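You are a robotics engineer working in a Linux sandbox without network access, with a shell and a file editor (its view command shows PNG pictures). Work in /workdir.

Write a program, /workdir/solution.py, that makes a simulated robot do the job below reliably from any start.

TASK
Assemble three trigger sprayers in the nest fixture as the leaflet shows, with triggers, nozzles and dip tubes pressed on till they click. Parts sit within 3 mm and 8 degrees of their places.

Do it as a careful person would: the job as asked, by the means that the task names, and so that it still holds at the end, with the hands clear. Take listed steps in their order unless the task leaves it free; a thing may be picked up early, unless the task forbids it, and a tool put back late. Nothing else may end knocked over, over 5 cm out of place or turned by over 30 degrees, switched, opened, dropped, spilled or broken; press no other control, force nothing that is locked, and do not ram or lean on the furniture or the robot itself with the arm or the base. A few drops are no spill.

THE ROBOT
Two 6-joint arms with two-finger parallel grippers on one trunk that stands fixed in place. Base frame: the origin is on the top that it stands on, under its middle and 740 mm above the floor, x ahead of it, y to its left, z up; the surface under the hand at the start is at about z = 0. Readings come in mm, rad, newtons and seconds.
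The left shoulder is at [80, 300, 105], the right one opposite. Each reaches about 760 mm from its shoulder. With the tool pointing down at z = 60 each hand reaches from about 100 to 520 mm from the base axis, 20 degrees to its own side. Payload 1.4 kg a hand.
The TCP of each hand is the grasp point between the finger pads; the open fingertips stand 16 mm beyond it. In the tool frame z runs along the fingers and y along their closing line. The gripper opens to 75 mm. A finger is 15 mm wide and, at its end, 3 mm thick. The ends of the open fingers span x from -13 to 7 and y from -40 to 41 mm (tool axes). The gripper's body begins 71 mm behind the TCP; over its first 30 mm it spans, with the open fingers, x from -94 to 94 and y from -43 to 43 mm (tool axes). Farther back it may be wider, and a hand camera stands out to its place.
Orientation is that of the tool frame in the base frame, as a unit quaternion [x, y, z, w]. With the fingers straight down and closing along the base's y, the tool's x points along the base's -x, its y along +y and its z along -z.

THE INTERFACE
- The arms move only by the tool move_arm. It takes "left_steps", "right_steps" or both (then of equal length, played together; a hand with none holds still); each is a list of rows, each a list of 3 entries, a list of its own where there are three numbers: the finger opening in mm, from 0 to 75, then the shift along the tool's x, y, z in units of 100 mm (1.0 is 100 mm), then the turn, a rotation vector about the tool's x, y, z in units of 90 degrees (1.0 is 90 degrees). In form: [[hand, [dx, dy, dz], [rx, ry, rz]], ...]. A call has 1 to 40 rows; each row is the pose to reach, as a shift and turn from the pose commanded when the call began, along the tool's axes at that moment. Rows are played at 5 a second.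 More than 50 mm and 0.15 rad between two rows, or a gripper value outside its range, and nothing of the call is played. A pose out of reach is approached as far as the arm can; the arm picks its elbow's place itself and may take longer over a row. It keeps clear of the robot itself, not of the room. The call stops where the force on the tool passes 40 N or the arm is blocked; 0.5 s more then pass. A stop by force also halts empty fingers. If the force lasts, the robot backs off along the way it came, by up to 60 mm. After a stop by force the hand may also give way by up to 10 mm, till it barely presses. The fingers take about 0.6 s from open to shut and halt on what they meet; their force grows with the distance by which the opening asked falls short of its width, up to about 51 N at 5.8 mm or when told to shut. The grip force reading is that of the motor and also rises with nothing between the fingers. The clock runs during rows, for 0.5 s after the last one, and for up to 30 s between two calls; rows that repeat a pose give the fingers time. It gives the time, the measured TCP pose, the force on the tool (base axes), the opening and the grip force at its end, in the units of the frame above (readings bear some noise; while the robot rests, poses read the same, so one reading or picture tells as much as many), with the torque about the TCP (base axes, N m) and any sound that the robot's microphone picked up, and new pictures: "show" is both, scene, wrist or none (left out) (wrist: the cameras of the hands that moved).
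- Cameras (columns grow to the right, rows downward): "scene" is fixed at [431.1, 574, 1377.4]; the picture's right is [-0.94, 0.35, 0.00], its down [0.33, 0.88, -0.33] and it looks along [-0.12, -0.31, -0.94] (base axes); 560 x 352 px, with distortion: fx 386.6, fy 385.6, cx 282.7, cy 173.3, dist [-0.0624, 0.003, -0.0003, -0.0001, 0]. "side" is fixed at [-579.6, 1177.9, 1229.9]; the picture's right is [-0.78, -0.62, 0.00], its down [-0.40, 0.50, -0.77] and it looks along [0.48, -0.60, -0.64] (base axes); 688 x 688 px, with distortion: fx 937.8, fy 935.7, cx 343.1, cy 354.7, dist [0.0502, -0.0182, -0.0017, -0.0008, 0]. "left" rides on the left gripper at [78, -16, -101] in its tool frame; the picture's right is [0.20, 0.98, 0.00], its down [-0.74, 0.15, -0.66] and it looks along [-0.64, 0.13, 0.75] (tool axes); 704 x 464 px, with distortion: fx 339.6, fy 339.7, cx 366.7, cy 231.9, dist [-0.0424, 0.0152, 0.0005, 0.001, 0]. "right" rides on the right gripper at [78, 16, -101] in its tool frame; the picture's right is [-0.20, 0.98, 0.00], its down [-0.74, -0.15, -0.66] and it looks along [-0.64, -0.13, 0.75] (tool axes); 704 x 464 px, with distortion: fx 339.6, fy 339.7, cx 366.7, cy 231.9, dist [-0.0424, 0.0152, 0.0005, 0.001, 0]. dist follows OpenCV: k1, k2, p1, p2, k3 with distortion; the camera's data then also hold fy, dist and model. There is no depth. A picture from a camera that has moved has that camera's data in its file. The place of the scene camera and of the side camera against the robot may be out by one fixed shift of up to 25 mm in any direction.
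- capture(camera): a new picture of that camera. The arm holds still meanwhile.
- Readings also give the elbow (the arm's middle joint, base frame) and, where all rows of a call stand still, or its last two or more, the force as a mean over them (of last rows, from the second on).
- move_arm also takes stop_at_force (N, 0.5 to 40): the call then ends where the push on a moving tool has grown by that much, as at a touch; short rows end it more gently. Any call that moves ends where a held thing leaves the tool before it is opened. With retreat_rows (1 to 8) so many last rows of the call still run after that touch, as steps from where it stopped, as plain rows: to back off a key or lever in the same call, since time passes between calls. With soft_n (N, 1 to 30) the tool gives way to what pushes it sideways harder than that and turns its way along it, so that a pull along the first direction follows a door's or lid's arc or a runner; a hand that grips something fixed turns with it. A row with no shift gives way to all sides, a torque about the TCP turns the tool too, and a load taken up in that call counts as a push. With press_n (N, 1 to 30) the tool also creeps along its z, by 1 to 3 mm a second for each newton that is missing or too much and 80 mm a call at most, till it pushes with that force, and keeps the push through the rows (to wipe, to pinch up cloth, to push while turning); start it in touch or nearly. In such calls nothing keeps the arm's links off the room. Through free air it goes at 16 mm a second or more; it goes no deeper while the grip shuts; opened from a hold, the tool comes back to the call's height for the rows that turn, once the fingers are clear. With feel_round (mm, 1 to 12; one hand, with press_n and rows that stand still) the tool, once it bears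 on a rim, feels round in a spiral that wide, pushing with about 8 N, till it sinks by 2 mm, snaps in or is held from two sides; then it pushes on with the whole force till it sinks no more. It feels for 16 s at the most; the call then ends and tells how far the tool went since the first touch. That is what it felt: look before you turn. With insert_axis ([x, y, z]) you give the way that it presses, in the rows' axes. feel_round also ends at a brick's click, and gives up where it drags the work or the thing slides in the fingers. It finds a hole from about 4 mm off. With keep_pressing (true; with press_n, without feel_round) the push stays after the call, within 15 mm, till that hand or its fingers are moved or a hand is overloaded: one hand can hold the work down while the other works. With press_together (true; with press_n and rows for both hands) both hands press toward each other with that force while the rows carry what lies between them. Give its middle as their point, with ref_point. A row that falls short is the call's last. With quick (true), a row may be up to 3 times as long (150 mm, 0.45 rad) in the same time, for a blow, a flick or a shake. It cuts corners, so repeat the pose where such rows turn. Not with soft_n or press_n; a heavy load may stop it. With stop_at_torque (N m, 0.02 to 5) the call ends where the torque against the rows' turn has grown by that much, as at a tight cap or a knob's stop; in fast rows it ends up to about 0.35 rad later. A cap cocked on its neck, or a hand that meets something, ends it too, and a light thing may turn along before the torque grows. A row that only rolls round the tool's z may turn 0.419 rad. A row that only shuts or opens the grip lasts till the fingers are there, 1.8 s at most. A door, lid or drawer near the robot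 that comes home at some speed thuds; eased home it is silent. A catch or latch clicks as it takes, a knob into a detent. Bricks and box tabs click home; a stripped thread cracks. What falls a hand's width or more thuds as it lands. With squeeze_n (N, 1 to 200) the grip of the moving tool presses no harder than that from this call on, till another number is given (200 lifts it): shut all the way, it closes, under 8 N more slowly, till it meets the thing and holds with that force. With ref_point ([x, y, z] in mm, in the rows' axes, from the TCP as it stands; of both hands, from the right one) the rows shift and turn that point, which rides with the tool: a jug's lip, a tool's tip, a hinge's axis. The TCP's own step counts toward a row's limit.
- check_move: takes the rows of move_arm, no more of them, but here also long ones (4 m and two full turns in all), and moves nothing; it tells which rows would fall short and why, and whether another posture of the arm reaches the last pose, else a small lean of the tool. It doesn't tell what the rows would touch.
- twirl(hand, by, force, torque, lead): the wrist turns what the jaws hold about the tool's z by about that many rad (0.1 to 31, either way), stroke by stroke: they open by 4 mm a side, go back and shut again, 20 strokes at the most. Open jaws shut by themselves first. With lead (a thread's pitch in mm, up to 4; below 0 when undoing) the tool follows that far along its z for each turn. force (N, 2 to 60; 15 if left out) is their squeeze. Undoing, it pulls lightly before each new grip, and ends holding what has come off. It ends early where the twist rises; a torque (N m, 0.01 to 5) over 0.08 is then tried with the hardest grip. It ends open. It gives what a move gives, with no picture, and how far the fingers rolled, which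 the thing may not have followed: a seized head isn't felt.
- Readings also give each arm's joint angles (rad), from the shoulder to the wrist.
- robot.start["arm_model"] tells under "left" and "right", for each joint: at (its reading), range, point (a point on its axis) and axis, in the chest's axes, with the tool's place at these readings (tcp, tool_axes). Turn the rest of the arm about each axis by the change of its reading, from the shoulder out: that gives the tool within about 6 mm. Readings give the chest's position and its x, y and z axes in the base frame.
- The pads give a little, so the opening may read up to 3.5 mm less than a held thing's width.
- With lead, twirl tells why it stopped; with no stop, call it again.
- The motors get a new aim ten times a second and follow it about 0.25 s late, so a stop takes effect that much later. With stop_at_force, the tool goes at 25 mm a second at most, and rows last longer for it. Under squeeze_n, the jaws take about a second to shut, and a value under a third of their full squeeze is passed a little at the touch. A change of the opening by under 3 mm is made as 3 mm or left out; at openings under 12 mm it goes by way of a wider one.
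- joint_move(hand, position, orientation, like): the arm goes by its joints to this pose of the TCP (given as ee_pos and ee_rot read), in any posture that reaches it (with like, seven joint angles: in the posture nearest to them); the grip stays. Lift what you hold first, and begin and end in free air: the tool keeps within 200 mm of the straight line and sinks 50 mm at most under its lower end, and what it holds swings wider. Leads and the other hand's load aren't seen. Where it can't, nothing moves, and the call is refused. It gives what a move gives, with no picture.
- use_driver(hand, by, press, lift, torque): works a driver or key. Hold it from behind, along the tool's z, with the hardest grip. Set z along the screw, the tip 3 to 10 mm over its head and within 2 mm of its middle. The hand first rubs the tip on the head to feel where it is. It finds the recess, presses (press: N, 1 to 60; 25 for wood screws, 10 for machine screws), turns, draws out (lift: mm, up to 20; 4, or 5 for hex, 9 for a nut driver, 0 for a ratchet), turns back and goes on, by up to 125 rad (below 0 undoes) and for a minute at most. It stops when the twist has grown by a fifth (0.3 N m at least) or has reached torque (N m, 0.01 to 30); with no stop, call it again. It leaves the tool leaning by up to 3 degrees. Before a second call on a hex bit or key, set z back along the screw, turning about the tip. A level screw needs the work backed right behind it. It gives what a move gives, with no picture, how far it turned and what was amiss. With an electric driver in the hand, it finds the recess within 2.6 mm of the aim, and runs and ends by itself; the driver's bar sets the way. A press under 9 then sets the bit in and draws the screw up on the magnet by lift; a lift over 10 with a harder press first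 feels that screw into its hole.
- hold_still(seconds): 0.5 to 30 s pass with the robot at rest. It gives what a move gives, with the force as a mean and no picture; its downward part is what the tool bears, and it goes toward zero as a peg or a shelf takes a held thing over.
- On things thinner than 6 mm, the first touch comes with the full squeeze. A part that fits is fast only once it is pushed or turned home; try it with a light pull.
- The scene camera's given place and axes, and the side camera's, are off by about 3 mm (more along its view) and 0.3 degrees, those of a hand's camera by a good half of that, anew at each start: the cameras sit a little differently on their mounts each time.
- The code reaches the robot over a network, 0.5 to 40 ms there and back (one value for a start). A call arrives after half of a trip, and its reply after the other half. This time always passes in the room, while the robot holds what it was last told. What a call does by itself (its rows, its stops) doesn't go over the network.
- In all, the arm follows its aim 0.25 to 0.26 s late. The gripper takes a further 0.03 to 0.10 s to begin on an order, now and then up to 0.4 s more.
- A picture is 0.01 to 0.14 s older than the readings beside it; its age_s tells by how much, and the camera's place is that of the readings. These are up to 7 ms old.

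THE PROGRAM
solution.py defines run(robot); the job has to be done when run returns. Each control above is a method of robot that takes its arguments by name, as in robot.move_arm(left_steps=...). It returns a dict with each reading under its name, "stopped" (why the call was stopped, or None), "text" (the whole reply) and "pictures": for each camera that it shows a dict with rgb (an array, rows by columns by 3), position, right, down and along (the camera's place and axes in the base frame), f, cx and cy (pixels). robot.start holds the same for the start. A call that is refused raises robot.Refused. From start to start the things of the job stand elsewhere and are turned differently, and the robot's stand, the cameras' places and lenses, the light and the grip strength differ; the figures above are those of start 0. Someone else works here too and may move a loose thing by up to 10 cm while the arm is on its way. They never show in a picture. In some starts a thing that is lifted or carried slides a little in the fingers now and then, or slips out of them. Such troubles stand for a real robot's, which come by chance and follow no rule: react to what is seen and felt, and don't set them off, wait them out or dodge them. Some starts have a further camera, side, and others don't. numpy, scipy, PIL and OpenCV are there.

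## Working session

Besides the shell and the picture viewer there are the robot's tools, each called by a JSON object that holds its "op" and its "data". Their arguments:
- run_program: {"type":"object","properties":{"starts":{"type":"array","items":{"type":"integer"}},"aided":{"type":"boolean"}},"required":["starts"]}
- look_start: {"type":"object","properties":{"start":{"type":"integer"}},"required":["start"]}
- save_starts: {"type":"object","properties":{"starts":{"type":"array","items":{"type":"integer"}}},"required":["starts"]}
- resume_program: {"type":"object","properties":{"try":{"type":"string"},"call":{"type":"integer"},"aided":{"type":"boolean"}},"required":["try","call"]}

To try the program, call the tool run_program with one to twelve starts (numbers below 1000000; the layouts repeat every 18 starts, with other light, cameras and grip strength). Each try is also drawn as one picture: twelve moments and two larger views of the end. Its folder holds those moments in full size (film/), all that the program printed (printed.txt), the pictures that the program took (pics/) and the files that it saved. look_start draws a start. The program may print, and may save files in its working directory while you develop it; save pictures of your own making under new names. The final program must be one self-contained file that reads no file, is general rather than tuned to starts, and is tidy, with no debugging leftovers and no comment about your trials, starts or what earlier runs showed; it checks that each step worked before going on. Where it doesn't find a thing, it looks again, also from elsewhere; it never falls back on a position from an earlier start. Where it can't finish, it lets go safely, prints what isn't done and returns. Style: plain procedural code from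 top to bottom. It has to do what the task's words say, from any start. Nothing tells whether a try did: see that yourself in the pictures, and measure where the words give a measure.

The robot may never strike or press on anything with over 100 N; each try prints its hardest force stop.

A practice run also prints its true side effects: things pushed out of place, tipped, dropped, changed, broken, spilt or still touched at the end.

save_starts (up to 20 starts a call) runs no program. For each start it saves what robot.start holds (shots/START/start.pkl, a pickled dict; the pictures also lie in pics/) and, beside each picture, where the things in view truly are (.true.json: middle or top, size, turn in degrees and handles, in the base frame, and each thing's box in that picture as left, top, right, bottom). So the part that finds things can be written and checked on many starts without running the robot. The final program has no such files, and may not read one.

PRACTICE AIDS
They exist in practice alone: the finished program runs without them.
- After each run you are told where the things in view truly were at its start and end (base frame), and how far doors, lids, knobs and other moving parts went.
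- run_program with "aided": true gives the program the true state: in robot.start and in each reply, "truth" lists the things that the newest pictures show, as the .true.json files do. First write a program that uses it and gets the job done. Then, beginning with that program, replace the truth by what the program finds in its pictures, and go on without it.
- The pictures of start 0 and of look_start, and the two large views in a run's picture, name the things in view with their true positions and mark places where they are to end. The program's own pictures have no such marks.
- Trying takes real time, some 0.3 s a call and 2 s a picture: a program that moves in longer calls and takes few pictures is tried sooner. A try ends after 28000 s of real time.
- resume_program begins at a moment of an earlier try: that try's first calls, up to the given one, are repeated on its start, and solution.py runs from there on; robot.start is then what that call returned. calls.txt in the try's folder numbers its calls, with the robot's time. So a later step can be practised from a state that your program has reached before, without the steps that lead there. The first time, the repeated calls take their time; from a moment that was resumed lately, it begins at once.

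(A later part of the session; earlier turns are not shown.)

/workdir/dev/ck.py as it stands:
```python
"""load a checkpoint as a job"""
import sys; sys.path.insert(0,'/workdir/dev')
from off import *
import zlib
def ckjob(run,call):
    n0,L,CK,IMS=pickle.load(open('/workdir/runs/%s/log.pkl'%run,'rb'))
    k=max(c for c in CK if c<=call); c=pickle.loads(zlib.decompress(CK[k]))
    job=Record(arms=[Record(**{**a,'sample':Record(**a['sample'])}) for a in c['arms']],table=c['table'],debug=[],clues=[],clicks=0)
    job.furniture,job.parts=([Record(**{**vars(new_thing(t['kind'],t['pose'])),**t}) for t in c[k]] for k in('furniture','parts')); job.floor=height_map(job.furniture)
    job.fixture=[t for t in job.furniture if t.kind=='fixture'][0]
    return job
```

```bash
cd /workdir && cat src/c_arm.py dev/wrap.py dev/build.sh dev/sub.py dev/n.sh
```

```text
# ---------------------------------------------------------------- the arms

UPPER_ARM, FOREARM, WRIST, ELBOW_BEND = 264.0, 252.24, 73.9, 0.24017
JOINT_MIN = np.array([-2.583, -1.536, 0.445, -1.536, 0.035, -2.059])    # the elbow is kept bent
JOINT_MAX = np.array([2.583, 2.059, 3.054, 1.536, 3.107, 2.059])
FRICTION = np.array([0.7, 3.0, 3.2, 8.5, 8.5, 10.0]) * 1e-3     # rad by which a joint trails
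STIFFNESS = np.array([250, 300, 350, 17, 15, 10]) * 1e3         # N mm per rad
DRIFT = np.diag(spread(0.04, 5e-5) ** 2)                        # of the commanded pose, each move
CREEP = 5                                                       # mm a row, where a touch may come


def links(arm, q):
    """Frames of the six joints and of the tool."""
    q = np.moveaxis(np.asarray(q, float), -1, 0)
    s = arm.side
    steps = (shift(60, 300 * s, 104.9) @ turn(Z, -s * q[0]),
             shift(20) @ turn(Y, q[1]),
             shift(z=UPPER_ARM) @ turn(Y, q[2] - ELBOW_BEND),
             shift(z=FOREARM) @ turn(Y, q[3] + ELBOW_BEND),
             shift(z=WRIST) @ turn(X, -s * (q[4] - np.pi / 2)),
             turn(Z, -s * q[5]),
             shift(44, 0, 166.4))
    frames = [steps[0]]
    for step in steps[1:]:
        frames.append(frames[-1] @ step)
    return frames


def tool_at(arm, q):
    return links(arm, q)[-1]


def joints_for(arm, T):
    """Joint angles for tool poses; beyond the elbow's limit where the arm is too short."""
    s = arm.side
    wrist = (shift(-60, -300 * s, -104.9) @ T @ shift(-44, 0, -166.4))[..., :3, 3]
    swing = np.arctan2(wrist[..., Y], wrist[..., X])
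    M = turn(Z, -swing) @ T
    dip = np.arctan2(M[..., X, Z], M[..., Z, Z]) % (2 * np.pi)
    out = np.hypot(wrist[..., X], wrist[..., Y]) - 20 - WRIST * np.sin(dip)
    up = wrist[..., Z] - WRIST * np.cos(dip)
    fold = (out ** 2 + up ** 2 - UPPER_ARM ** 2 - FOREARM ** 2) / (2 * UPPER_ARM * FOREARM)
    elbow = np.arccos(np.clip(fold, -1, 1))
    lean = np.arctan2(out, up) - np.arctan2(FOREARM * np.sin(elbow),
                                            UPPER_ARM + FOREARM * np.cos(elbow))
    return np.stack([-s * swing, lean, elbow + ELBOW_BEND, dip - lean - elbow - ELBOW_BEND,
                     np.pi / 2 + s * np.arcsin(np.clip(M[..., Y, Z], -1, 1)),
                     -s * np.arctan2(M[..., Y, X], M[..., Y, Y])], -1)


def leeway(arm, q):
    """How far the joints stay from their limits, both truly and as they are read."""
    both = np.array([q, q - arm.error[:6]])
    return np.minimum(both - JOINT_MIN, JOINT_MAX - both).min((0, -1))


def jacobian(arm, q, point=None):
    frames = links(arm, q)
    point = frames[-1][:3, 3] if point is None else point
    s = arm.side
    axes = np.array([sign * F[:3, k] for F, k, sign
                     in zip(frames, (Z, Y, Y, Y, X, Z), (-s, 1, 1, 1, -s, -s))])
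    return np.vstack([np.cross(axes, point - np.array(frames[:6])[:, :3, 3]).T, axes.T])


def error_terms(arm, q, way):
    """How the true joint angles depart from those read: offsets, sag, gain and backlash."""
    frames = links(arm, q)
    weight = -0.013 * jacobian(arm, q, (frames[5] @ shift(z=15))[:3, 3])[Z]
    weight[:3] -= 0.010 * jacobian(arm, q, (frames[2] + frames[3])[:3, 3] / 2)[Z, :3]
    weight[:2] -= 0.006 * jacobian(arm, q, frames[2][:3, 3])[Z, :2]
    weight[3:] = -0.007 * jacobian(arm, q, (frames[5] @ shift(z=60))[:3, 3])[Z, 3:]
    return np.hstack([np.eye(6), np.diag(weight - [0, 8, 5, 0, 0, 0]),
                      np.diag(q - [0, 0.3, 1.6, 1.0, 1.57, 0]), np.diag(way), np.zeros((6, 6))])


ERROR_UNITS = np.concatenate([np.full(24, DEG), spread(1, DEG)])
ERROR_MEAN = ERROR_UNITS * np.ravel([       # offset, sag, gain, backlash; the pose of the base
    [0, 0.75, -0.2, 0, 0, 0], [0, 0.04, 0.13, 0.85, 0.55, 0], [0, -0.05, -0.07, -0.06, -0.45, 0],
    [-0.11, -0.03, -0.01, -0.04, -0.06, -0.04], [-0.2, 0, 0.9, 0, -0.95, 0]])
ERROR_SPREAD = ERROR_UNITS * np.ravel([
    [0.5, 0.4, 0.5, 2.5, 2.5, 3.5], [0.01, 0.03, 0.04, 0.2, 0.15, 0.01], [0.1] * 6,
    [0.02] * 6, [1.0, 1.0, 0.7, 0.3, 0.4, 0.01]])


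def base_pose(arm, error):
    """Where the arm truly stands, given that its readings are zeroed on the first pose."""
    tip = tool_at(arm, arm.first + error @ arm.first_terms.T)[..., :3, 3]
    return (nudge(shift(*tool_at(arm, arm.first)[:3, 3]), error[..., -6:])
            @ shift(*np.moveaxis(-tip, -1, 0)))


def set_error(arm, error):
    arm.error, arm.base = error, base_pose(arm, error)


def true_joints(arm):
    return arm.q + error_terms(arm, arm.q, arm.way) @ arm.error


def read_joints(arm, true, way):
    """The readings at which the joints truly stand at the given angles."""
    return true - error_terms(arm, true - arm.error[:6], way) @ arm.error


def hand_at(arm, true):
    return arm.base @ tool_at(arm, true)


def reach(arm, T):
    """True joint angles for true tool poses."""
    return joints_for(arm, inv(arm.base) @ T)


def stretch(arm, T):
    """True joint angles for a pose, leaning it outward about the fingertips if the arm is short."""
    tips = T @ shift(z=TIP)
    axis = unit(np.cross(tips[:3, 3] - [60, 300 * arm.side, 0], [0, 0, 1]))
    leans = np.outer(np.arange(0, 10, 0.25) * DEG, [0, 0, 0, *axis])
    q = reach(arm, nudge(tips, leans) @ shift(z=-TIP))
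    return q[np.minimum(leeway(arm, q), 0.03).argmax()]


def hand_now(arm):
    return hand_at(arm, true_joints(arm))


def reported_pose(reply, name):
    T = shift(*reply[name + "_ee_pos"])
    T[:3, :3] = Rotation.from_quat(reply[name + "_ee_rot"]).as_matrix()
    return T


def take_readings(arm, reply):
    """Merge the joint and pose readings, which are each a little noisy."""
    q = np.delete(np.array(reply[arm.name + "_joint angles"], float), 2)
    noise = spread(0.15, 0.0008)
    J = jacobian(arm, q) / noise[:, None]
    miss = gap(reported_pose(reply, arm.name), tool_at(arm, q)) / noise
    arm.q = q + np.linalg.solve(J.T @ J + np.eye(6) / 0.0007 ** 2, J.T @ miss)
    arm.width = float(reply[arm.name + "_width"])
    arm.force = np.array(reply.get(arm.name + "_mean force", reply[arm.name + "_wrist_force"]))


def new_arm(name, side, start):
    arm = Record(name=name, side=side, way=np.zeros(6), doubt=DRIFT, opening=75.0, parked=False,
                 load=None, failures=[])
    take_readings(arm, start)
    arm.aim = tool_at(arm, arm.q)
    arm.mount = inv(arm.aim) @ camera_pose(start["pictures"][name])
    arm.first, arm.first_terms = arm.q, error_terms(arm, arm.q, arm.way)
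    set_error(arm, ERROR_MEAN)
    return arm


def posture(arm, swing, out, up, lean, roll=0):
    """Joint angles for a hand swung outward, leaning away and rolled by so many degrees."""
    q = joints_for(arm, shift(60 + out, 300 * arm.side, up) @ turn(Y, np.pi - lean * DEG))
    return q + np.array([-swing, 0, 0, 0, 0, roll]) * DEG


def lever(T):
    """What a small shift and a small turn about the base's origin do to a pose."""
    H = np.eye(6)
    H[:3, 3:] = np.cross(np.eye(3), T[:3, 3]).T
    return H


def correct_aim(arm, miss):
    """Track the commanded pose, which a stop leaves in doubt, by how free moves miss their ends."""
    H = lever(arm.aim)
    weight = np.linalg.inv(H @ arm.doubt @ H.T + np.diag(spread(1, 0.005) ** 2))
    gain = arm.doubt @ H.T @ weight / max(1, miss @ weight @ miss / 12)
    arm.aim = nudge(arm.aim, H @ gain @ miss)
    arm.doubt = arm.doubt - gain @ H @ arm.doubt + DRIFT


def play(job, arm, aims, **options):
    """Command a run of joint angles, one a row. False if the robot cut it short."""
    poses = tool_at(arm, np.clip(aims, JOINT_MIN + 0.004, JOINT_MAX - 0.004))
    rows = []
    for before, after in zip([arm.aim, *poses], poses):
        step = gap(after, before)
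        parts = int(max(length(step[:3]) / 49, length(step[3:]) / 0.147)) + 1
        rows += [nudge(before, step * (k + 1) / parts) for k in range(parts)]
    for first in range(0, len(rows), 40):
        chunk = rows[first:first + 40]
        steps = [gap(inv(arm.aim) @ T, np.eye(4)) for T in chunk]
        try:
            job.reply = job.robot.move_arm(**options, **{arm.name + "_steps": [
                [float(arm.opening), (s[:3] / 100).tolist(), (s[3:] / (90 * DEG)).tolist()]
                for s in steps]})
        except job.robot.Refused:
            note("STOP refused")
            return False
        before = arm.q
        take_readings(arm, job.reply)
        arm.way = np.clip(arm.way + (arm.q - before) / 0.002, -1, 1)
        heard = job.reply["text"].partition("heard:")[2]
        job.clicks += heard.count("snap") + heard.count("click") - heard.count("pop")
        if job.reply["stopped"] or "out of reach" in job.reply["text"]:
            line = np.array([nudge(A, gap(B, A) * u) for A, B in zip([arm.aim, *chunk], chunk)
                             for u in np.linspace(0, 1, 25)])
            misses = length(gap(line, tool_at(arm, arm.q)) / spread(6, 0.04))
            arm.aim = line[misses.argmin()] if misses.min() < 1 else tool_at(arm, arm.q)
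            unsure = np.linalg.solve(lever(arm.aim), np.diag(spread(4, 0.02)))
            arm.doubt = unsure @ unsure.T
            return False
        arm.aim = chunk[-1]
    return True


def follow(job, arm, route, pace=40.0, rest=1):
    """Move through true joint angles at up to pace mm a row, leading each joint by its friction."""
    aims, at, way = [joints_for(arm, arm.aim)], arm.q, arm.way
    for before, after in zip([true_joints(arm), *route], route):
        way = np.where(np.abs(after - before) > 0.0015, np.sign(after - before), way)
        goal = read_joints(arm, after, way)
        aims += list(np.linspace(at, goal, 9) + np.clip(1.5 * (goal - at), -FRICTION, FRICTION))
        at = goal
    poses = tool_at(arm, aims)
    steps = gap(poses[1:], poses[:-1])
    run = np.cumsum([0, *np.maximum(length(steps[:, :3]), 320 * length(steps[:, 3:])) + 1e-6])
    count = int(run[-1] / pace) + 2
    speed = np.minimum(1, np.minimum(np.arange(count), np.arange(count)[::-1]) * 0.5 + 0.5)
    marks = np.concatenate([np.cumsum(speed) / speed.sum(), np.ones(rest)]) * run[-1]
    if not play(job, arm, np.transpose([np.interp(marks, run, a) for a in np.transpose(aims)])):
        miss = gap(tool_at(arm, arm.q), tool_at(arm, at)) / spread(5, 0.04)
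        return not job.reply["stopped"] and length(miss) < 1
    note("miss", round(run[-1]), gap(tool_at(arm, arm.q), tool_at(arm, at))[:3], (arm.q - at) * 1e3, arm.force)
    if rest and pace > CREEP:
        correct_aim(arm, gap(tool_at(arm, arm.q), tool_at(arm, at)))
    return True


def set_fingers(job, arm, opening, rows=2, **options):
    arm.opening = float(np.clip(opening, 0, 75))
    return play(job, arm, [joints_for(arm, arm.aim)] * rows, **options)


def glide(job, arm, T, pace=15.0, rest=1):
    """Move the hand to a pose in a straight line."""
    now = hand_now(arm)
    step = gap(T, now)
    shares = np.linspace(0, 1, int(length(step[:3]) / 12) + 2)[1:]
    route = np.array([stretch(arm, nudge(now, share * step)) for share in shares])
    return leeway(arm, route).min() > -0.05 and follow(job, arm, route, pace, rest)


def arrive(job, arm, T, pace):
    """Glide to a pose. False unless the hand gets there, without coming down on something."""
    if not glide(job, arm, T, pace):
        return False
    miss = gap(hand_now(arm), T)[:3]
    return length(miss) < 7 and (miss[Z] < 2.5 or arm.force[Z] < 7)


# ---- development wrapper
import pickle as _pickle, time as _time, traceback as _tb, zlib as _zlib, base64 as _b64
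_LOG=[]; _NOTES=[]; _CK={}; _N0=[0]; _IMS=[]; _RESUME=None
def _plain(r,drop=()): return {k:v for k,v in vars(r).items() if k not in drop}
def note(*a):
    if a[0]=='checkpoint':
        j=a[1]; _CK[len(_LOG)+_N0[0]]=_zlib.compress(_pickle.dumps(dict(arms=[{**_plain(x,('sample',)),'sample':_plain(x.sample,('arm','rgb','gx','gy','colours'))} for x in j.arms],
            furniture=[_plain(t,('shape',)) for t in j.furniture],parts=[_plain(t,('shape',)) for t in j.parts],table=j.table))); a=a[:1]
    _NOTES.append('%d %s'%(len(_LOG)+_N0[0],' '.join(np.array2string(x,precision=1,suppress_small=True,max_line_width=300) if isinstance(x,np.ndarray) else '%.2f'%x if isinstance(x,float) else str(x) for x in a)))
class _Debug:
    def append(s,a):
        v,t,o=a; u=pixels(v,apply(t.pose,t.shape.points[visible_edges(v,t,o+own_fingers(v))])); _IMS.append((len(_LOG)+_N0[0],t.kind,u.astype(np.float32),v.pose,t.pose))
class _Proxy:
    def __init__(s,r): s._r=r; s.start=r.start; s.Refused=r.Refused
    def __getattr__(s,n):
        def f(**k):
            r=getattr(s._r,n)(**k); _LOG.append((n,k,{**r,'pictures':{c:{x:y for x,y in p.items() if x!='rgb'} for c,p in (r.get('pictures') or {}).items()}}))
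            odd=[l for l in r['text'].split('\n') if not l.startswith(('left_','right_','chest','t:','taken','left joints','right joints','stops so far'))]
            if r.get('stopped') or odd: note('STOP' if r.get('stopped') else 'REPLY',r.get('stopped'),odd)
            return r
        return f
_run=run; _survey=survey
def survey(job):
    job.debug=_Debug()
    if not _RESUME: return _survey(job)
    c=_pickle.loads(_zlib.decompress(_b64.b64decode(_RESUME[1]))); _N0[0]=_RESUME[0]
    job.arms=[Record(**{**a,'sample':Record(**a['sample'])}) for a in c['arms']]; job.table=c['table']
    job.furniture,job.parts=([Record(**{**vars(new_thing(t['kind'],t['pose'])),**t}) for t in c[k]] for k in('furniture','parts')); job.floor=height_map(job.furniture)
def _verdict(robot):
    dots=[n.split()[-1][:4] for a,n in zip(_NOTES,_NOTES[1:]) if ' result piston' in a and ' dot ' in n]
    if not robot.start.get('truth'): return 'seated dots %s'%dots
    T=robot.capture(camera='scene')['truth']; B=[t for t in T if 'body' in t['name']]; bad=[]
    P={}
    for n,k,r in _LOG:
        for t in r.get('truth') or []:
            if t['name']!='leaflet' and t['centre'][2]>42:
                for i,b in enumerate(B):
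                    if abs(t['centre'][1]-b['centre'][1])<25 and -95<t['centre'][0]-b['centre'][0]<30: P[t['name'].split()[-1],i]=t
    for t in T:
        for i,b in enumerate(B):
            if t['name']!='leaflet' and abs(t['centre'][1]-b['centre'][1])<25 and -95<t['centre'][0]-b['centre'][0]<30 and t['centre'][2]>30: P[t['name'].split()[-1],i]=t
    for i,b in enumerate(B):
        x=round((b['centre'][0]-21.5)/50)*50+21.5
        for k,dx,z,tilt in(('body',0,51,0),('piston',-4.5,61,0),('trigger',-1.5,76,0),('nozzle',13.5,84,0),('tube',-78,45,90)):
            t=P.get((k,i))
            if not t or length(np.array(t['centre'])-[x+dx,b['centre'][1],z])>2.3 or abs(t['tilt']-tilt)>4 or k!='piston' and abs((t['yaw']+90+45)%(90 if k=='nozzle' else 360)-45)>5: bad.append((k,t and (t['centre'],t['tilt'],t['yaw'])))
    return 'VERDICT %s %s'%('OK' if len(B)==3 and not bad else ('BAD',len(B),bad),dots)
def run(robot):
    t=_time.process_time()
    if _RESUME: globals()['new_arm']=lambda *a:None
    try: _run(_Proxy(robot))
    except Exception: _NOTES.append(_tb.format_exc()); print(_tb.format_exc()[-600:])
    try: print(_verdict(robot))
    except Exception: print(_tb.format_exc()[-300:])
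    _pickle.dump((_N0[0],_LOG,_CK,_IMS),open('log.pkl','wb')); open('notes.txt','w').write('\n'.join(_NOTES)+'\n')
    print('calls',len(_LOG),'pics',sum(bool(r.get('pictures')) for n,k,r in _LOG),'cpu',round(_time.process_time()-t),*['%s:%s'%(k,','.join(n.split()[0] for n in _NOTES if k in n)) for k in ('FORGET','FAILED','RETRY','SLID','PUT ASIDE','MAKE ROOM','BODY OFF','FLIPPED','UPSIDE','WEDGED','REGRIP','out of reach','STOP') if any(k in n for n in _NOTES)])
#!/bin/sh
cd /workdir; cat src/*.py "$@" dev/wrap.py > solution.py
def sub(f,a,b,n=1):
    import glob
    f=glob.glob('/workdir/src/%s_*.py'%f)[0] if len(f)==1 else f
    s=open(f).read(); assert s.count(a)>=1,(f,a)
    if n==1: assert s.count(a)==1,(f,a,s.count(a))
    open(f,'w').write(s.replace(a,b))
#!/bin/sh
# n.sh RUNGLOB lo hi [exclude-regex]
awk -v a=$2 -v b=$3 '$1>=a && $1<=b' /workdir/runs/$1/notes.txt | grep -vE "${4:- miss | refine fixture|checkpoint| travel }" | sed 's/  */ /g; s/\[ /[/g; s/ \]/]/g' | cut -c1-170
```

```bash
cd /workdir && cat src/e_space.py src/i_plan.py
```

```text
# ---------------------------------------------------------------- keeping clear

MAP_CORNER, MAP_SIZE = np.array([-300, -800]), np.array([1200, 1800])
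MARGINS = (1.5, 3, 6, 13)       # sideways room that the height maps allow for
LEVERS = np.array([300, 300, 300, 150, 120, 60])    # about how far each joint moves the hand
PARKED = (65, 230, 165, 10)


def skin(solid, spacing):
    """Points spread over the faces and edges of a convex solid."""
    hull = ConvexHull(np.array(solid, float))
    mix = np.array([(a, b, 24 - a - b) for a in range(25) for b in range(25 - a)]) / 24
    points = (mix @ hull.points[hull.simplices]).reshape(-1, 3)
    planes = np.unique(hull.equations.round(2) + 0.0, axis=0, return_index=True)[1]
    faces = np.abs(points @ hull.equations[planes, :3].T + hull.equations[planes, 3]) < 0.01
    points, kept = points[np.argsort(-faces.sum(1), kind="stable")], []
    while len(points):
        kept.append(points[0])
        points = points[length(points - points[0]) > spacing]
    return np.array(kept)


def finger_skin():
    levels = [rect(back, front, inner, outer, z) for z, back, front, inner, outer in FINGER]
    return np.vstack([levels[0], skin(levels[0] + levels[1], 5), skin(levels[1] + levels[4], 10)])


FINGER_SKIN = finger_skin()
PALM_SKIN = np.vstack([skin(box(-96, 12, -47, 47, -100, -60), 14),
                       skin(box(-80, -8, -36, 36, -200, -100), 20),
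                       skin(box(10, 72, -28, 28, -128, -108), 16),
                       skin(box(70, 102, -32, 32, -126, -93), 12)])
BALL = unit(np.array(box(-1, 1, -1, 1, -1, 1) + ring(0, 0, 0, 1, count=4) + [(0, 0, -1)]))
HAND_BALLS = np.array([         # x, y, z, radius; y's share of the opening and of the arm's side
    (84, 0, -115, 13, 0, -21), (-20, 0, -77, 46, 0, 0), (-68, 6, -74, 28, 0.5, 0),
    (-76, -5, -68, 23, -0.5, 0), (-18, -4, -24, 23, 0.5, 0), (-13, 12, -34, 34, -0.5, 0)])


def height_map(things):
    """The height of the tallest thing over each square mm of the table."""
    heights = np.zeros(MAP_SIZE, np.uint8)
    for thing in things:
        for solid, planes in zip(thing.shape.solids, thing.shape.planes):
            cells = apply(thing.pose, solid)[:, :2] - MAP_CORNER
            low, high = np.clip([cells.min(0), cells.max(0) + 2], 0, MAP_SIZE).astype(int)
            x, y = np.ogrid[low[X]:high[X], low[Y]:high[Y]]
            top, bottom = 255.0, -1.0
            for a, b, c, d in planes @ inv(thing.pose):
                z = (0.3 - d - a * (x + MAP_CORNER[X]) - b * (y + MAP_CORNER[Y]))
                if c > -1e-3:
                    top = np.minimum(top, z / max(c, 1e-3))
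                else:
                    bottom = np.maximum(bottom, z / c)
            patch = heights[low[X]:high[X], low[Y]:high[Y]]
            patch[:] = np.maximum(patch, np.where(top >= np.minimum(bottom, 255), top, 0))
    return heights


def obstacles(job, without=None):
    """Height maps of all that is known, widened by each of the margins."""
    heights = np.maximum(job.floor, height_map([p for p in job.parts if p is not without]))
    return np.array([cv2.dilate(heights, (np.hypot(*np.ogrid[-13:14, -13:14]) <= margin)
                                .astype(np.uint8)) for margin in MARGINS])


def cells_of(points):
    cells = np.clip((points[..., :2] - MAP_CORNER + 0.5).astype(int), 0, MAP_SIZE - 1)
    return cells[..., X], cells[..., Y]


def elbow_room(arm, frames, opening):
    """How far the hand and wrist stay from the robot's mast, its feet and both upper arms."""
    y = 300 * arm.side
    joints = [frame[:, None, :3, 3] for frame in frames]
    across = np.reshape(opening, (-1, 1)) * HAND_BALLS[:, 4] + arm.side * HAND_BALLS[:, 5]
    centres = np.hstack([apply(frames[6], HAND_BALLS[:, :3] + across[..., None] * [0, 1, 0]),
                         *joints[3:5]])
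    rooms = []
    for start, end, radius in (
            ((33, 0, 0), (-5, 0, 91), 36), ((-5, 0, 91), (-96, 0, 400), 24),
            *[((60, foot - 71, 48), (60, foot + 71, 48), 41) for foot in (y, -y)],
            ((60, -y, 110), (60, -y, 370), 65), (joints[1], joints[2], 46)):
        rod, out = np.subtract(end, start), centres - start
        share = np.clip((out * rod).sum(-1) / length(rod) ** 2, 0, 1)
        rooms.append(length(out - share[..., None] * rod) - radius - [*HAND_BALLS[:, 3], 42, 42])
    return np.min(rooms, (0, 2))


def headroom(maps, arm, q, opening, load=None):
    """How far the hand stays above things, for each row of joint angles and each margin."""
    frames = [arm.base @ frame for frame in links(arm, q)]
    fingers = FINGER_SKIN + np.reshape(opening, (-1, 1, 1)) * [0, 0.5, 0]
    fine = apply(frames[6], np.hstack([fingers, fingers * [1, -1, 1]]))
    fine[..., Z] -= np.tile(np.interp(FINGER_SKIN[:, Z], (-60, TIP), (3, 0)), 2)
    if load is not None:
        fine = np.hstack([fine, apply(frames[6], load)])
    coarse = np.hstack([apply(frames[6], PALM_SKIN)]
                       + [frames[k][:, None, :3, 3] + 42 * BALL for k in (3, 4)])
    here, there = cells_of(fine), cells_of(coarse)
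    rooms = np.minimum([(fine[..., Z] - heights[here]).min(1) for heights in maps], np.repeat(
        [(coarse[..., Z] - heights[there]).min(1) - 2 for heights in maps[2:]], 2, 0))
    return np.minimum(rooms, elbow_room(arm, frames, opening) + 3).T


def way_cost(maps, arm, stops, opening, load, ends):
    """The length of a way through joint angles, plus a toll where it comes close to things."""
    size = np.abs(np.diff(stops, axis=0)) @ LEVERS
    q = np.vstack([np.linspace(a, b, int(s / 16) + 2) for a, b, s in zip(stops, stops[1:], size)])
    tools = hand_at(arm, q)
    apart = np.min([length(gap(tools, end) * spread(1, 100)) for end in ends], 0)
    room = headroom(maps, arm, q, opening, load)[np.arange(len(q)), np.digitize(apart, (8, 20, 45))]
    return size.sum() + 1000 * max(0, (np.minimum(0.25 * apart, 14) - room).max())


def raised(arm, q):
    """Postures above the given one and nearer to the shoulder."""
    T = hand_at(arm, q)
    foot = shift(60, 300 * arm.side) @ turn(Z, -arm.side * q[0])
    out, _, z = (inv(foot) @ T)[:3, 3]
    level = foot @ turn(Y, np.pi - np.array([20, 45]) * DEG) @ turn(Z, -arm.side * q[5])
    options = []
    for pull, height in ((0, z + 35), (0, 115), (40, 125), (0, 150), (100, 150), (out - 260, 165)):
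        poses = np.array([T, *level])
        poses[:, :3, 3] = T[:3, 3] - pull * foot[:3, X] + [0, 0, max(0, height - z)]
        options += [option for option in reach(arm, poses) if leeway(arm, option) > 0.05][:2]
    return options


def travel(job, arm, goal, opening=None):
    """Go to the given joint angles round whatever stands in the way, with the other arm parked."""
    if leeway(arm, goal) < -0.15:
        return False
    for other in job.arms:
        if other is not arm:
            park(job, other)
    if opening is not None and opening < arm.opening:
        set_fingers(job, arm, opening, 1)   # the robot guards its body by the opening it starts with
    arm.opening = opening or arm.opening
    maps, start = obstacles(job), true_joints(arm)
    load = arm.load and apply(arm.load.held, arm.load.shape.points[::8])
    common = max(arm.opening, arm.width), load, hand_at(arm, [start, goal])
    best = way_cost(maps, arm, [start, goal], *common), [goal]
    if best[0] > np.abs(goal - start) @ LEVERS + 1:
        ups, downs = ([(0, end)] + [(way_cost(maps, arm, [end, q], *common), q)
                                    for q in raised(arm, end)] for end in (start, goal))
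        ways = [(a + b, np.abs(up - down) @ LEVERS, up, down) for a, up in ups for b, down in downs]
        for cost, size, up, down in sorted(ways, key=lambda way: way[0] + way[1]):
            if cost + size < best[0]:
                cost += way_cost(maps, arm, [up, down], *common)
                best = min(best, (cost, [up, down, goal]), key=lambda way: way[0])
    note("travel", arm.name, round(best[0]), len(best[1]))
    arm.parked = False
    return follow(job, arm, best[1])


def park(job, arm):
    if not arm.parked:
        arm.parked = True
        travel(job, arm, posture(arm, *PARKED))
        arm.parked = True



# ---------------------------------------------------------------- planning

def grip_family(centre, width, angles, depth, toll=0.0, axes=np.eye(4)):
    """Grips that close along the axes' y and lean by the angles about it, either way round.

    The fingertips reach depth beyond the centre.
    """
    poses = shift(*centre) @ axes @ turn(Y, np.pi - np.array(angles) * DEG) @ shift(z=depth - TIP)
    return [(pose @ turn(Z, flip), width, toll) for pose in poses for flip in (0, np.pi)]


def grip_table(*families):
    poses, widths, tolls = map(np.array, zip(*sum(families, [])))
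    return Record(poses=poses, widths=widths, tolls=tolls)


ROUND = np.arange(-175, 180, 10)
ACROSS = ROUND[np.abs(np.sin(ROUND * DEG)) > 0.5]
ACROSS_DEPTH = (3.7 - 6 * np.abs(np.cos(ACROSS * DEG))) / np.abs(np.sin(ACROSS * DEG))
GRIPS = {
    "body": grip_table(
        grip_family((-4, 0, 27), 27, ROUND, 5), grip_family((3, 0, 28), 27, ROUND, 4, 1),
        grip_family((-10.5, 0, 27), 63, ROUND, 4, 3, turn(Z, np.pi / 2)),
        grip_family((-33.5, 0, COLLAR), 30.8, ROUND, 4, 5),
        grip_family((POST, 0, 54), 9.9, range(-60, 61, 10), 3, 8),
        grip_family((POST, 0, 55), 9.9, range(-60, 61, 10), 2, 8, turn(Z, np.pi / 2))),
    "piston": grip_table(
        grip_family((0, 0, 17.5), 9.6, range(-30, 41, 10), 2.5),
        grip_family((0, 0, 17.5), 9.6, [50], 2.5, 3),
        grip_family((0, 0, 2.5), 9.6, range(150, 231, 20), 2.5, 3),
        grip_family((0, 0, 10), 9.6, ACROSS, ACROSS_DEPTH, 3),
        grip_family((0, 0, 10), 20, [0], 2.5, 6, turn(X, np.pi / 2))),
    "trigger": grip_table(
        grip_family((0, 0, 7), 16.7, ROUND - 2, 3),
        grip_family((0, 0, 8), 16.7, ROUND - 2, 2, 2),
        grip_family((0, 0, 6.1), 12.3, ROUND, 3, 3, turn(X, np.pi / 2)),
        grip_family((-16, 0, 10.2), 16.7, ROUND[::2], 3, 7),
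        grip_family((-30, 0, 16.5), 16.7, ROUND[::2], 1, 12)),
    "nozzle": grip_table(
        grip_family((0, 0, 8), 17, ROUND, 4.5), grip_family((0, 0, 8), 17, ROUND, 2.3, 1)),
    "tube": grip_table(
        grip_family((-15.8, 0, 0), 11.8, (38, 42), 0.3),
        grip_family((-14.1, 0, 0), 11.8, range(-30, 31, 10), 2, 3),
        grip_family((-42, 0, 0), 4, range(-30, 31, 15), 2, 12))}


def pinches(part):
    """Grips from above across any side of a part as it lies, which will do for moving it away."""
    heights = height_map([part])
    points = np.column_stack([np.argwhere(heights) + MAP_CORNER, heights[heights > 0]])
    foot = shift(*points.mean(0)[:2], apply(part.pose, part.shape.corners)[:, Z].min() + 1.2)
    grips = []
    for yaw, lean, slide in np.mgrid[0:360:15, -20:21:10, -2:3].reshape(3, -1).T:
        tips = (foot @ turn(Z, yaw * DEG) @ shift(slide * part.shape.radius / 5, 0, abs(lean) / 10)
                @ turn(Y, np.pi - lean * DEG))
        x, y, z = apply(inv(tips), points).T
        met, near = ((0.85 * z - 6 - more < x) & (x < 6 + more) & (z < more) for more in (-1, 2))
        if met.any() and 3 < np.ptp(y[met]) <= np.ptp(y[near]) < 75 - PLAY:
            low, high = y[met].min(), y[met].max()
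            skew = np.abs(x[met & (y < low + 1), None] - x[met & (y > high - 1)]).min()
            toll = 6 + abs(slide) + np.ptp(y[near]) - (high - low) + 15 * skew / (high - low)
            grips.append((inv(part.pose) @ tips @ shift(0, (low + high) / 2, -TIP), high - low, toll))
    return grip_table(grips)


def put_table(kind, *groups):
    """Ways to set a part down. Each group is a rest, then poses from which it tips into that."""
    sizes = [len(group) for group in groups]
    return Record(poses=resting(kind, *sum(groups, [])),
                  ends=np.repeat(np.cumsum([0, *sizes[:-1]]), sizes))


PUTS = {"body": put_table("body", [(0, 0), (0, 10), (0, -10)], [(-27.3, 0)]),
        "piston": put_table("piston", [(0, 0), (8, 0), (-8, 0)], [(90, 0), (115, 0)]),
        "trigger": put_table("trigger", [(-33.5, 0), (0, 0), (40, 0), (-33.5, 35), (-33.5, -35)],
                             [(90, 0), (80, 0)]),
        "nozzle": put_table("nozzle", [(0, 0), (20, 0), (-20, 0)], [(90, 0), (110, 0)]),
        "tube": put_table("tube", [(-2.6, 0)])}
SYMMETRY = {kind: turn(Z, np.arange(0, 360, {"piston": 15, "nozzle": 90}.get(kind, 360)) * DEG)
            for kind in GRIPS}

# A part's pose on the body and the way in; how far short of that pose it first meets the
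# body, is surely guided, and needs to be carried no further; and whether it must click.
SEATS = {kind: Record(pose=shift(*place), way=np.array(way), entry=entry, guided=guided,
                      spare=spare, clicks=clicks)
         for kind, place, way, entry, guided, spare, clicks in (
             ("body", (0, 0, 0), (0, 0, -1), 17, 4, 0.3, False),
             ("piston", (BORE, 0, 35), (0, 0, -1), 14.2, 8, 2.5, False),
             ("trigger", (POST, 0, 47.7), (0, 0, -1), 22.6, 6.5, 0.3, True),
             ("nozzle", (POST, 0, 60.3), (0, 0, -1), 10, 5.5, 0.3, True),
             ("tube", (-34.3, 0, COLLAR + 0.9), (1, 0, 0), 7.6, 4.5, 0, True))}
PLAY = 10                       # how much wider than a part the fingers open
TRANSFER = 12.0                 # the cost of setting a part down and taking it anew


def seated(job, kind, nest):
    return next((part for part in job.parts if part.kind == kind and part.nest == nest), None)


def seat_pose(job, kind, nest):
    if kind == "body":
        return job.fixture.pose @ shift(4.6, (nest - 1) * NEST_PITCH, PLATE)
    return seated(job, "body", nest).pose @ SEATS[kind].pose


def way_out(tools):
    """Up, as far as that is along the faces of the fingers."""
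    closing = tools[..., :3, Y]
    return unit([0, 0, 1] - closing * closing[..., Z:])


def moved(T, by):
    return shift(*np.moveaxis(by, -1, 0)) @ T


def hand_costs(maps, arm, tools, openings, clearances):
    """How awkward each hand pose is; infinite where it can't be had or be left by a clearance."""
    q = reach(arm, tools)
    slack = np.min([leeway(arm, reach(arm, moved(tools, by / 6)))
                    for by in [np.zeros(3), *clearances]], 0)
    openings = [np.minimum(opening, np.full(len(tools), 75)) for opening in openings]
    costs = np.full(len(tools), np.inf)
    usable = np.flatnonzero((slack > 0.04) & (np.abs(tools[:, Z, Y]) < 0.7))
    for some in np.array_split(usable, len(usable) // 400 + 1) if len(usable) else ():
        room = np.min([headroom(maps, arm, q[some], opening[some]) for opening in openings], 0)
        elbows = elbow_room(arm, links(arm, q[some] - arm.error[:6]), openings[0][some])
        lean = np.hypot(np.pi - q[some, 1:4].sum(1) - 12 * DEG, q[some, 4] - np.pi / 2)
        costs[some] = (np.where(room[:, 0] < 0.6, np.inf, (room[:, 1:] < 0.6) @ [4, 1.5, 0.5])
                       + 20 * np.maximum(0.2 - slack[some], 0) + (lean / (25 * DEG)) ** 2
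                       + np.interp(elbows, (-3, 8, 16, 30), (30, 8, 2, 0))
                       + np.maximum(-arm.side * tools[some, Y, 3] - 110, 0) / 15
                       + (q[some, 5] / 2) ** 2)
        for tool, toll in arm.failures:
            costs[some] += toll * np.exp(-length(gap(tools[some], tool) / spread(15, 0.3)) ** 2)
    return costs


def pick_costs(maps, arm, grips, poses, exact=False):
    """The cost of each grip on a part at each of the poses."""
    tools = poses[:, None] @ grips.poses
    costs = np.full(tools.shape[:2], np.inf)
    down = tools[..., Z, Z] < -0.55
    widths = np.broadcast_to(grips.widths, down.shape)[down]
    costs[down] = hand_costs(maps, arm, tools[down], [widths + PLAY, widths][:1 + exact],
                             [30 * way_out(tools[down])])
    return costs + grips.tolls


def seat_costs(job, maps, arm, kind, nests, grips):
    """The cost of each grip for each turn in which a part may sit in each of the nests."""
    poses = np.array([seat_pose(job, kind, nest) @ SYMMETRY[kind] for nest in nests])
    out = -job.fixture.pose[:3, :3] @ SEATS[kind].way
    tools = moved(poses, out * (SEATS[kind].spare or 2.5))[:, :, None] @ grips.poses
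    widths = np.broadcast_to(grips.widths, tools.shape[:3]).ravel()
    costs = hand_costs(maps, arm, tools.reshape(-1, 4, 4), [widths + PLAY, widths],
                       [out * (SEATS[kind].entry + 12), np.array([0, 0, 25])])
    return costs.reshape(tools.shape[:3]) + np.where(grips.tolls < 3, 0, np.inf)


def free_places(job, maps, kind):
    """Poses on the table with room round them for setting a part down, in 16 turns each."""
    free = (job.table & (maps[0] == 0)).astype(np.uint8)
    points = table_grid(10).reshape(-1, 3)
    room = cv2.distanceTransform(free, cv2.DIST_L2, 5)[cells_of(points)]
    room -= SHAPES[kind].radius
    scores = np.minimum(room, 70) - 0.15 * length(points - [210, 0, 0]) - 500 * (room < 15)
    spots = []
    while not spots or len(spots) < 10 and scores.max() > -400:
        spots.append(points[scores.argmax()])
        scores[length(points - spots[-1]) < 90] = -999
    return (shift(*np.transpose(spots))[:, None] @ turn(Z, np.arange(16) * np.pi / 8)).reshape(-1, 4, 4)


def cheapest(job, part, grips, take, onward):
    """The plan that takes a part by the arm and grip with the least cost, now and later."""
    total = take + onward[:, None]
    side, k, g = np.unravel_index(total.argmin(), total.shape)
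    return Record(part=part, cost=total.min(), take=take[side, k, g], choice=(side, g), nests=[],
                  arm=job.arms[side], alike=SYMMETRY[part.kind][k], grip=grips.poses[g],
                  width=grips.widths[g], put=None)


def plan_removal(job, part):
    """The cheapest way to take a part by any grip, so as to put it aside."""
    maps, plans = obstacles(job, part), []
    for grips, poses in ((GRIPS[part.kind], part.pose @ SYMMETRY[part.kind]),
                         (pinches(part), part.pose[None])):
        take = np.array([pick_costs(maps, arm, grips, poses, True) for arm in job.arms])
        plans.append(cheapest(job, part, grips, take, np.zeros((2, 1))))
    return min(plans, key=lambda plan: plan.cost)


def plan_moves(job, part, nests):
    """The cheapest way to get a part to one of the nests, by way of the table if need be.

    It gives the arm and grip to take it with and, unless it then goes straight to its
    seat, how to set it down.
    """
    kind, grips, puts, maps = part.kind, GRIPS[part.kind], PUTS[part.kind], obstacles(job, part)
    take = np.array([pick_costs(maps, arm, grips, part.pose @ SYMMETRY[kind], True)
                     for arm in job.arms])
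    if kind == "tube" and part.pose[Z, 3] > 15:
        take += 3 * TRANSFER * (grips.tolls < 3)    # the rack's post crowds the grips that seat it
    direct = np.array([seat_costs(job, maps, arm, kind, nests, grips).min((0, 1))
                       for arm in job.arms])
    onward, costs, fold = direct, [], min(len(SYMMETRY[kind]), 16)
    places = free_places(job, maps, kind) @ puts.poses[:, None]
    for count, enough in ((1, 2 * TRANSFER), (len(places), 5 * TRANSFER)):
        if (take + onward[:, None]).min() < enough or np.isinf(take.min() + direct.min()):
            break
        costs += [[pick_costs(maps, arm, grips, poses) for arm in job.arms]
                  for poses in places[len(costs):count]]
        for _ in range(4):
            left = (costs + onward[:, None]).min((1, 3))
            upright = left[0].reshape(-1, fold, 16 // fold)
            upright[:] = upright.min(1, keepdims=True)
            left = left[puts.ends[:count]] + 3 * (puts.ends != np.arange(len(places)))[:count, None]
            put = costs + left[:, None, :, None] + TRANSFER
            onward = np.minimum(direct, put.min((0, 2)))
    plan = cheapest(job, part, grips, take, onward)
    plan.nests, (side, g) = nests, plan.choice
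    if onward[side, g] < direct[side, g]:
        i, j = np.unravel_index(put[:, side, :, g].argmin(), put[:, side, :, g].shape)
        plan.put = Record(part=places[puts.ends[i], j], tool=places[i, j] @ plan.grip)
    return plan
```

```bash
cd /workdir && cat dev/t14.py dev/t15.py dev/final.py; ls dev runs | head -120 | tr '\n' ' '; grep -nE "FAILED|STOP" runs/027_start155/notes.txt | cut -c1-200
```

```text
from ck import *
def views_at(run,calls,job):
    n0,L,CK,IMS=pickle.load(open('runs/%s/log.pkl'%run,'rb'))
    caps=[i+1 for i,(n,k,r) in enumerate(L) if r.get('pictures')]
    files=sorted((f for f in glob.glob('runs/'+run+'/pics/*.png') if not os.path.basename(f).startswith('000') and 'scene' not in f),key=lambda f:int(os.path.basename(f).split('_')[0]))[-len(caps):]
    V=[]
    for c in calls:
        if c not in caps: continue
        r=L[c-1][2]; cam=list(r['pictures'])[0]; a=job.arms[cam=='right']; take_readings(a,r); a.load=None
        V.append(new_view(a,{**r['pictures'][cam],'rgb':cv2.imread(files[caps.index(c)])[:,:,::-1].copy()})); V[-1].call=c
    return V
if __name__=='__main__':
    job=ckjob('027_start147',232); job.parts=[p for p in job.parts if p.kind!='piston' or p.nest is not None]
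    V=views_at('027_start147',[232,279],job); ims=[]
    for v in V:
        e=evidence(v,'piston',job.furniture+job.parts)
        ims+=[v.rgb[::-1,::-1].copy(),np.dstack([((e+1)*127).astype(np.uint8)]*3)[::-1,::-1].copy()]
    mont(ims,2,'view/a.png')
from t14 import *
import off
off.note=lambda *a: print('  ',*a) if a[0]=='candidate' else None
job=ckjob('027_start147',232); P=[p for p in job.parts if p.kind!='piston' or p.nest is not None]
V=views_at('027_start147',range(231,290),job); print([v.call for v in V],[round(float(view_weight(v,np.array([[345,26,21.]]))[0]*unhidden(v,np.array([[345,26,24.]]),job.furniture+P)[0]),1) for v in V])
for S in ([232],[286],[232,235,237,239,241,243]):
    job.parts=list(P); W=[v for v in V if v.call in S]; print(S)
    find_parts(job,W,'piston',len(W)); print([(apply(p.pose,[p.shape.middle]),p.pose[:3,2],p.belief) for p in job.parts[len(P):]])
"""src/*.py -> solution.py without the development notes"""
import glob,re,ast
s=''.join(open(f).read() for f in sorted(glob.glob('/workdir/src/*.py')))
s=re.sub(r'^ *(note\(|job\.debug\.append).*\n','',s,flags=re.M).replace(' debug=[],','')
s=re.sub(r'\n+(# -{20,})',r'\n\n\n\1',s)
s=re.sub(r'\n{4,}','\n\n\n',s)
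tree=ast.parse(s); assert 'note' not in s and 'debug' not in s
open('/workdir/solution.py','w').write(s)
L=s.split('\n'); print(len(L),'lines; too long:',[i+1 for i,l in enumerate(L) if len(l)>100])
names=[n.name for n in tree.body if isinstance(n,ast.FunctionDef)]+[x.id for n in tree.body if isinstance(n,ast.Assign) for t in n.targets for x in ast.walk(t) if isinstance(x,ast.Name)]
print('unused',[n for n in names if len(re.findall(r'\b%s\b'%n,s))<2],'twice',{n for n in names if names.count(n)>1})
for f in ast.walk(tree):
    if isinstance(f,ast.FunctionDef):
        st={x.id for x in ast.walk(f) if isinstance(x,ast.Name) and isinstance(x.ctx,ast.Store)}|{a.arg for a in f.args.args}
        ld={x.id for x in ast.walk(f) if isinstance(x,ast.Name) and isinstance(x.ctx,ast.Load)}
        if st-ld-{'_'}: print('unused local',f.name,st-ld-{'_'})
        if st&set(names): print('shadows',f.name,st&set(names))
dev: body.pkl bodyp.pkl build.sh cal0.pkl cal1.pkl cal12.pkl cal13.pkl cal2.pkl cal3.pkl calls.py ck.py dv.py err.py exp.py fed.py final.py fix.pkl joints.py kin.py lib0.py lib1.py lin.pkl lin.py lin2.py mask_left.npy mask_right.npy mfing.py mfix.py mock.py mont.py mparts.py ms.py mstat.py n.sh off.py ov.py overview.py p.py pfit.py pr.py rough.py sl.py slides.py sub.py t.py t10.py t11.py t12.py t13.py t14.py t15.py t2.py t3.py t4.py t5.py t6.py t7.py t8.py t9.py th_body.pkl th_nozzle.pkl th_piston.pkl th_stat.pkl th_trigger.pkl th_tube.pkl tr.py vis.py vw.py wrap.py x_body.py x_body2.py x_body3.py x_joint.py x_probe.py  runs: 002_start1 003_start0 004_start0 005_start0 005_start19 006_start0 006_start18 006_start36 007_start18 007_start54 008_start16 008_start8 008_start9 009_start16 009_start8 009_start9 010_start0 010_start18 011_start110 011_start112 011_start113 011_start115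 011_start116 011_start117 011_start118 011_start123 011_start124 012_start126 012_start127 012_start129 012_start131 012_start132 012_start137 012_start138 012_start139 012_start140 012_start143 013_start21 015_start21 016_start21 017_start20 017_start21 017_start22 158:111 STOP stopped in row 5 (left hand): the held thing left the tool; the commanded pose is now the measured one ['stopped in row 5 (left hand): the held thing left the tool; the commanded pose is 
180:127 STOP stopped in row 22 (left hand): the held thing left the tool; the commanded pose is now the measured one ['stopped in row 22 (left hand): the held thing left the tool; the commanded pose i
463:298 STOP stopped in row 4 (left hand): the held thing left the tool; the commanded pose is now the measured one ['stopped in row 4 (left hand): the held thing left the tool; the commanded pose is 
517:329 FAILED PICK False
761:474 FAILED PICK False
772:480 FAILED PICK False
784:485 FAILED PICK False
795:491 FAILED PICK False
1211:746 STOP stopped in row 5 (left hand): the held thing left the tool; the commanded pose is now the measured one ['stopped in row 5 (left hand): the held thing left the tool; the commanded pose is
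```

```bash
cd /workdir && dev/n.sh 027_start155 290 335 " refine | travel |checkpoint" | cut -c1-150; echo ...; dev/n.sh 027_start155 468 500 " refine | travel |checkpoint" | cut -c1-150
```

```text
290 miss 27 [0.8 -0. -0.3] [-3.5 2.1 -0.1 -3.4 1.8 1.2] [-0.6 -0.4 0.9]
292 miss 7 [0.8 0.8 -0.9] [-5.3 0. 4. -4.9 1.8 -7.8] [-0.6 0. 0.8]
295 grip piston [-0. -0.6 -0.2 0.1 0. -0.1] 8.00 9.60 [-0.4 0.1 -0.3]
296 held piston 0.74 [-0.4 0.4 -0.3 -0.9 0.2 -0.2]
297 miss 30 [0.9 -0.8 -0.8] [-2.2 1.8 1. -7.3 0.3 0.] [0.2 -0.4 -0.5]
298 STOP stopped in row 4 (left hand): the held thing left the tool; the commanded pose is now the measured one ['stopped in row 4 (left hand): the he
299 FORGET piston [259.2 171.8 0.]
300 miss 1064 [1.3 1.2 0.5] [-8.4 -8.6 11.6 -11.8 -9.1 4.] [-2.6 1.6 -1.6]
301 candidate piston [174. 218. 9.] 1 0.48
301 candidate piston [162. 227. 9.] 1 0.48
301 PLAN piston [176.2 219.9 4.9] left 50.24 True
302 miss 559 [-1.8 -0.9 0.9] [2.3 -4.5 2.1 3.2 -5.2 10.2] [0.5 -0.3 1.]
303 belief 0.62
303 dot 0.03 1.2366902
305 miss 57 [-0.5 0.9 -0.1] [-0.6 -0.7 2.8 0.3 3.2 3.6] [1.1 -0.7 0.7]
306 miss 28 [1.7 -0.5 -0.8] [-1.7 5.7 -4.8 -2.8 2.2 3.6] [-0.1 0.3 1.6]
308 miss 7 [1.3 -0.8 0.3] [0.6 5.6 -7.9 3.6 0.5 -0.4] [2.8 -0.1 5.4]
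311 grip piston [0.4 0.2 0.4 -0. -0.1 -0.1] 8.00 9.60 [1.2 -0.4 1.3]
312 held piston 0.64 [0.5 -0.2 0.3 -0.1 -0.4 0.4]
313 miss 31 [2.2 -1.1 -1.2] [-0.5 6.6 -5.5 -5.5 0.4 -0.5] [0. 0.1 -0.4]
314 miss 388 [3.5 1. 1.2] [-5.8 -1.6 -7. 5.5 9.4 -10.5] [-0.5 0.8 0.8]
315 held piston 0.45 [0.1 0. 0. -0.1 -0.1 0.1]
316 miss 21 [1.7 -0.5 0.1] [-0.3 3.6 -9.5 5.1 7.2 -3.9] [-0.3 1.1 0.6]
316 in 7.00 [1.6 -0.5 7.1] [-0.3 1.1 0.6]
317 miss 6 [0.7 -0.7 0.6] [-0.3 -0.7 -2.1 -1.8 0.6 -3.5] [1.6 -1.2 0.7]
317 in 4.67 [0.7 -0.6 5.2] [1.6 -1.2 0.7]
318 miss 6 [1.1 -1.4 0.2] [-0.1 -1.5 0. -8.3 0.7 -2.7] [0.8 0.4 1.1]
318 in 2.33 [1. -1.3 2.6] [0.8 0.4 1.1]
319 miss 5 [0.4 -0.6 -0.3] [-0. 2.1 -2.4 -0.6 0.2 0.2] [0.5 1. 2.]
319 in 0.00 [0.4 -0.6 -0.3] [0.5 1. 2.]
321 miss 32 [1.1 -1.1 -0.5] [-1.1 6.7 -8.1 2.5 -0.5 -0.3] [0.6 -0.3 -1.4]
321 PLAN piston [168.6 -67.3 4.9] right 27.47 True
322 miss 760 [1.4 -1.1 -2.3] [8.7 6.7 3.8 0.4 3.6 9.2] [0.2 1.6 0.9]
323 miss 1488 [3.9 -3.3 -5.4] [-28.4 -1.8 12.5 -10.1 -20.4 -15.2] [0.6 1.5 1.6]
324 belief 0.44
324 dot 0.10 1.0505292
324 PLAN piston [167.8 -63.1 4.9] right 27.34 True
325 miss 21 [4.2 -3.9 -5.2] [-26.7 -1.4 12.4 -4. -17.5 -21.6] [1.9 -1.3 -0.4]
326 belief 0.46
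326 dot 0.09 1.1013181
328 miss 53 [3.4 -5.7 -4.7] [-14. 4. 14.3 -1.5 -3.3 -1.5] [-0.7 0. 0.4]
329 miss 28 [5.3 -6.9 -4.9] [-21.9 4.8 16.7 -6.1 -2.4 -3.9] [-1.6 0.4 2.3]
329 FAILED PICK False
330 miss 38 [3.6 -3.4 -3.6] [-15.5 8.3 9.6 -8.8 0. -1.7] [0. -0.6 -0.8]
330 PLAN piston [167.5 -63. 4.9] left 27.66 True
331 miss 1474 [-1.1 -2.2 -0.1] [1.1 0.1 0.4 -6.3 16.3 12.1] [-1.3 0.8 -1.4]
332 miss 1231 [0.5 -1.7 0.1] [-2.3 7.3 -13.1 5.7 -1.8 -4.8] [0.7 2.5 -0.4]
333 belief 0.57
333 dot 0.11 1.07433
335 miss 63 [-0. -0.4 2.2] [0.7 0.9 -8.8 9.7 2.2 1.7] [0.8 3.1 0.6]
...
468 body 0.63 0.65 0.26
468 result trigger 0.76 [-0.1 0.5 -0.2 -0.1 -0.4 0.6]
468 PLAN trigger [348.5 -273.9 4.6] right 21.94 True
469 miss 561 [-1.1 0.2 -0.6] [-3.8 4.3 -0.9 2.9 0.5 -2.1] [0.4 1.9 1.2]
470 miss 1101 [0.9 -5.7 -3.8] [-18. 13.6 4.1 -5.3 5.4 -2.] [1. -1.3 1.2]
471 belief 0.82
473 miss 50 [0.1 -6.7 -3.4] [-17.1 11.6 6.5 -7.2 10.8 -5.2] [-0.5 0.5 1.2]
474 miss 31 [0.4 -6.4 -4.2] [-16.6 14.7 7.2 -12.2 10.9 -7.8] [0.1 -0.8 0.4]
474 FAILED PICK False
475 miss 37 [0.5 -5.4 -4.2] [-18. 10. 8.9 -15.5 2.2 -1.5] [-0.6 0.5 -1.6]
475 PLAN trigger [349.7 -272.9 4.6] right 33.50 True
476 miss 125 [-0.2 -5.8 -5.8] [-18.8 15.9 9.5 -7.1 -1.4 -7.9] [-0.3 0.1 -0.8]
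477 belief 0.76
479 miss 52 [-1.6 -6.7 -3.3] [-14. 12.3 9. -2.6 10.8 -0.5] [1.4 1.6 0.5]
480 miss 29 [-0.1 -7.7 -3.] [-20.8 14.6 5.8 -7.1 10.9 -6.8] [-0.7 -1.6 6.9]
480 FAILED PICK False
481 miss 39 [1.2 -5.1 -5.1] [-20.9 19. 2.2 -15. -2.4 -2.6] [0.2 0.4 -0.9]
481 MAKE ROOM own 14.52 6.14
481 PLAN trigger [350. -271.7 4.6] right 6.14 False
482 miss 609 [0.9 -5.5 -3.5] [-12.2 13.7 0.4 -1.8 12.9 -2.2] [0.7 0.3 -0.2]
483 belief 0.82
484 miss 54 [0.2 -6.9 -3.2] [-15.4 13.4 -0.5 0.7 14. -4.5] [0.3 -0.3 0.4]
485 miss 31 [0.5 -6.6 -4.] [-14.5 12.7 3.6 -7.6 13.9 -7.2] [-0.3 0.1 0.6]
485 FAILED PICK False
486 miss 37 [1. -4.4 -3.9] [-12. 14.3 1.2 -7.1 7.2 -0.9] [0.1 0.1 -1.1]
486 PLAN trigger [349.2 -272.6 4.7] right 22.48 True
487 miss 452 [0.2 -5.2 -3.3] [-9.1 9.6 2.3 -2.5 15. -1.9] [-0.6 0.7 0.]
488 belief 0.74
490 miss 51 [1. -6.5 -4.1] [-14.5 14.2 -0.1 -5.6 13.7 -0.2] [-0.6 -0.7 0.5]
491 miss 27 [-0.3 -6. -4.7] [-12.7 12.9 4.4 -7.7 13.6 -0.6] [0.7 -0.8 0.6]
491 FAILED PICK False
492 miss 38 [0.3 -4.9 -3.4] [-11.9 10.4 1.8 -4.7 9. -0.1] [0.2 0.1 -1.3]
492 PLAN trigger [349. -273.6 4.7] right 25.49 True
493 miss 162 [0.3 -5.9 -2.6] [-10.6 5.5 -1.7 -1.8 19.4 8.2] [-2.4 1.1 -0.7]
494 belief 0.78
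496 miss 68 [2.2 -4.3 -3.3] [-7.6 12.2 -8.4 -3.4 13.1 7.9] [-1.4 -0.7 0.9]
497 miss 24 [0.2 -5.9 -2.5] [-12.6 5.3 -1.5 -1.7 16.5 7.6] [0.7 -0.5 0.8]
499 miss 16 [0.2 -6.5 -2.9] [-14.2 3.1 2. -7.1 16.3 2.1] [0.2 0.2 0.6]
```

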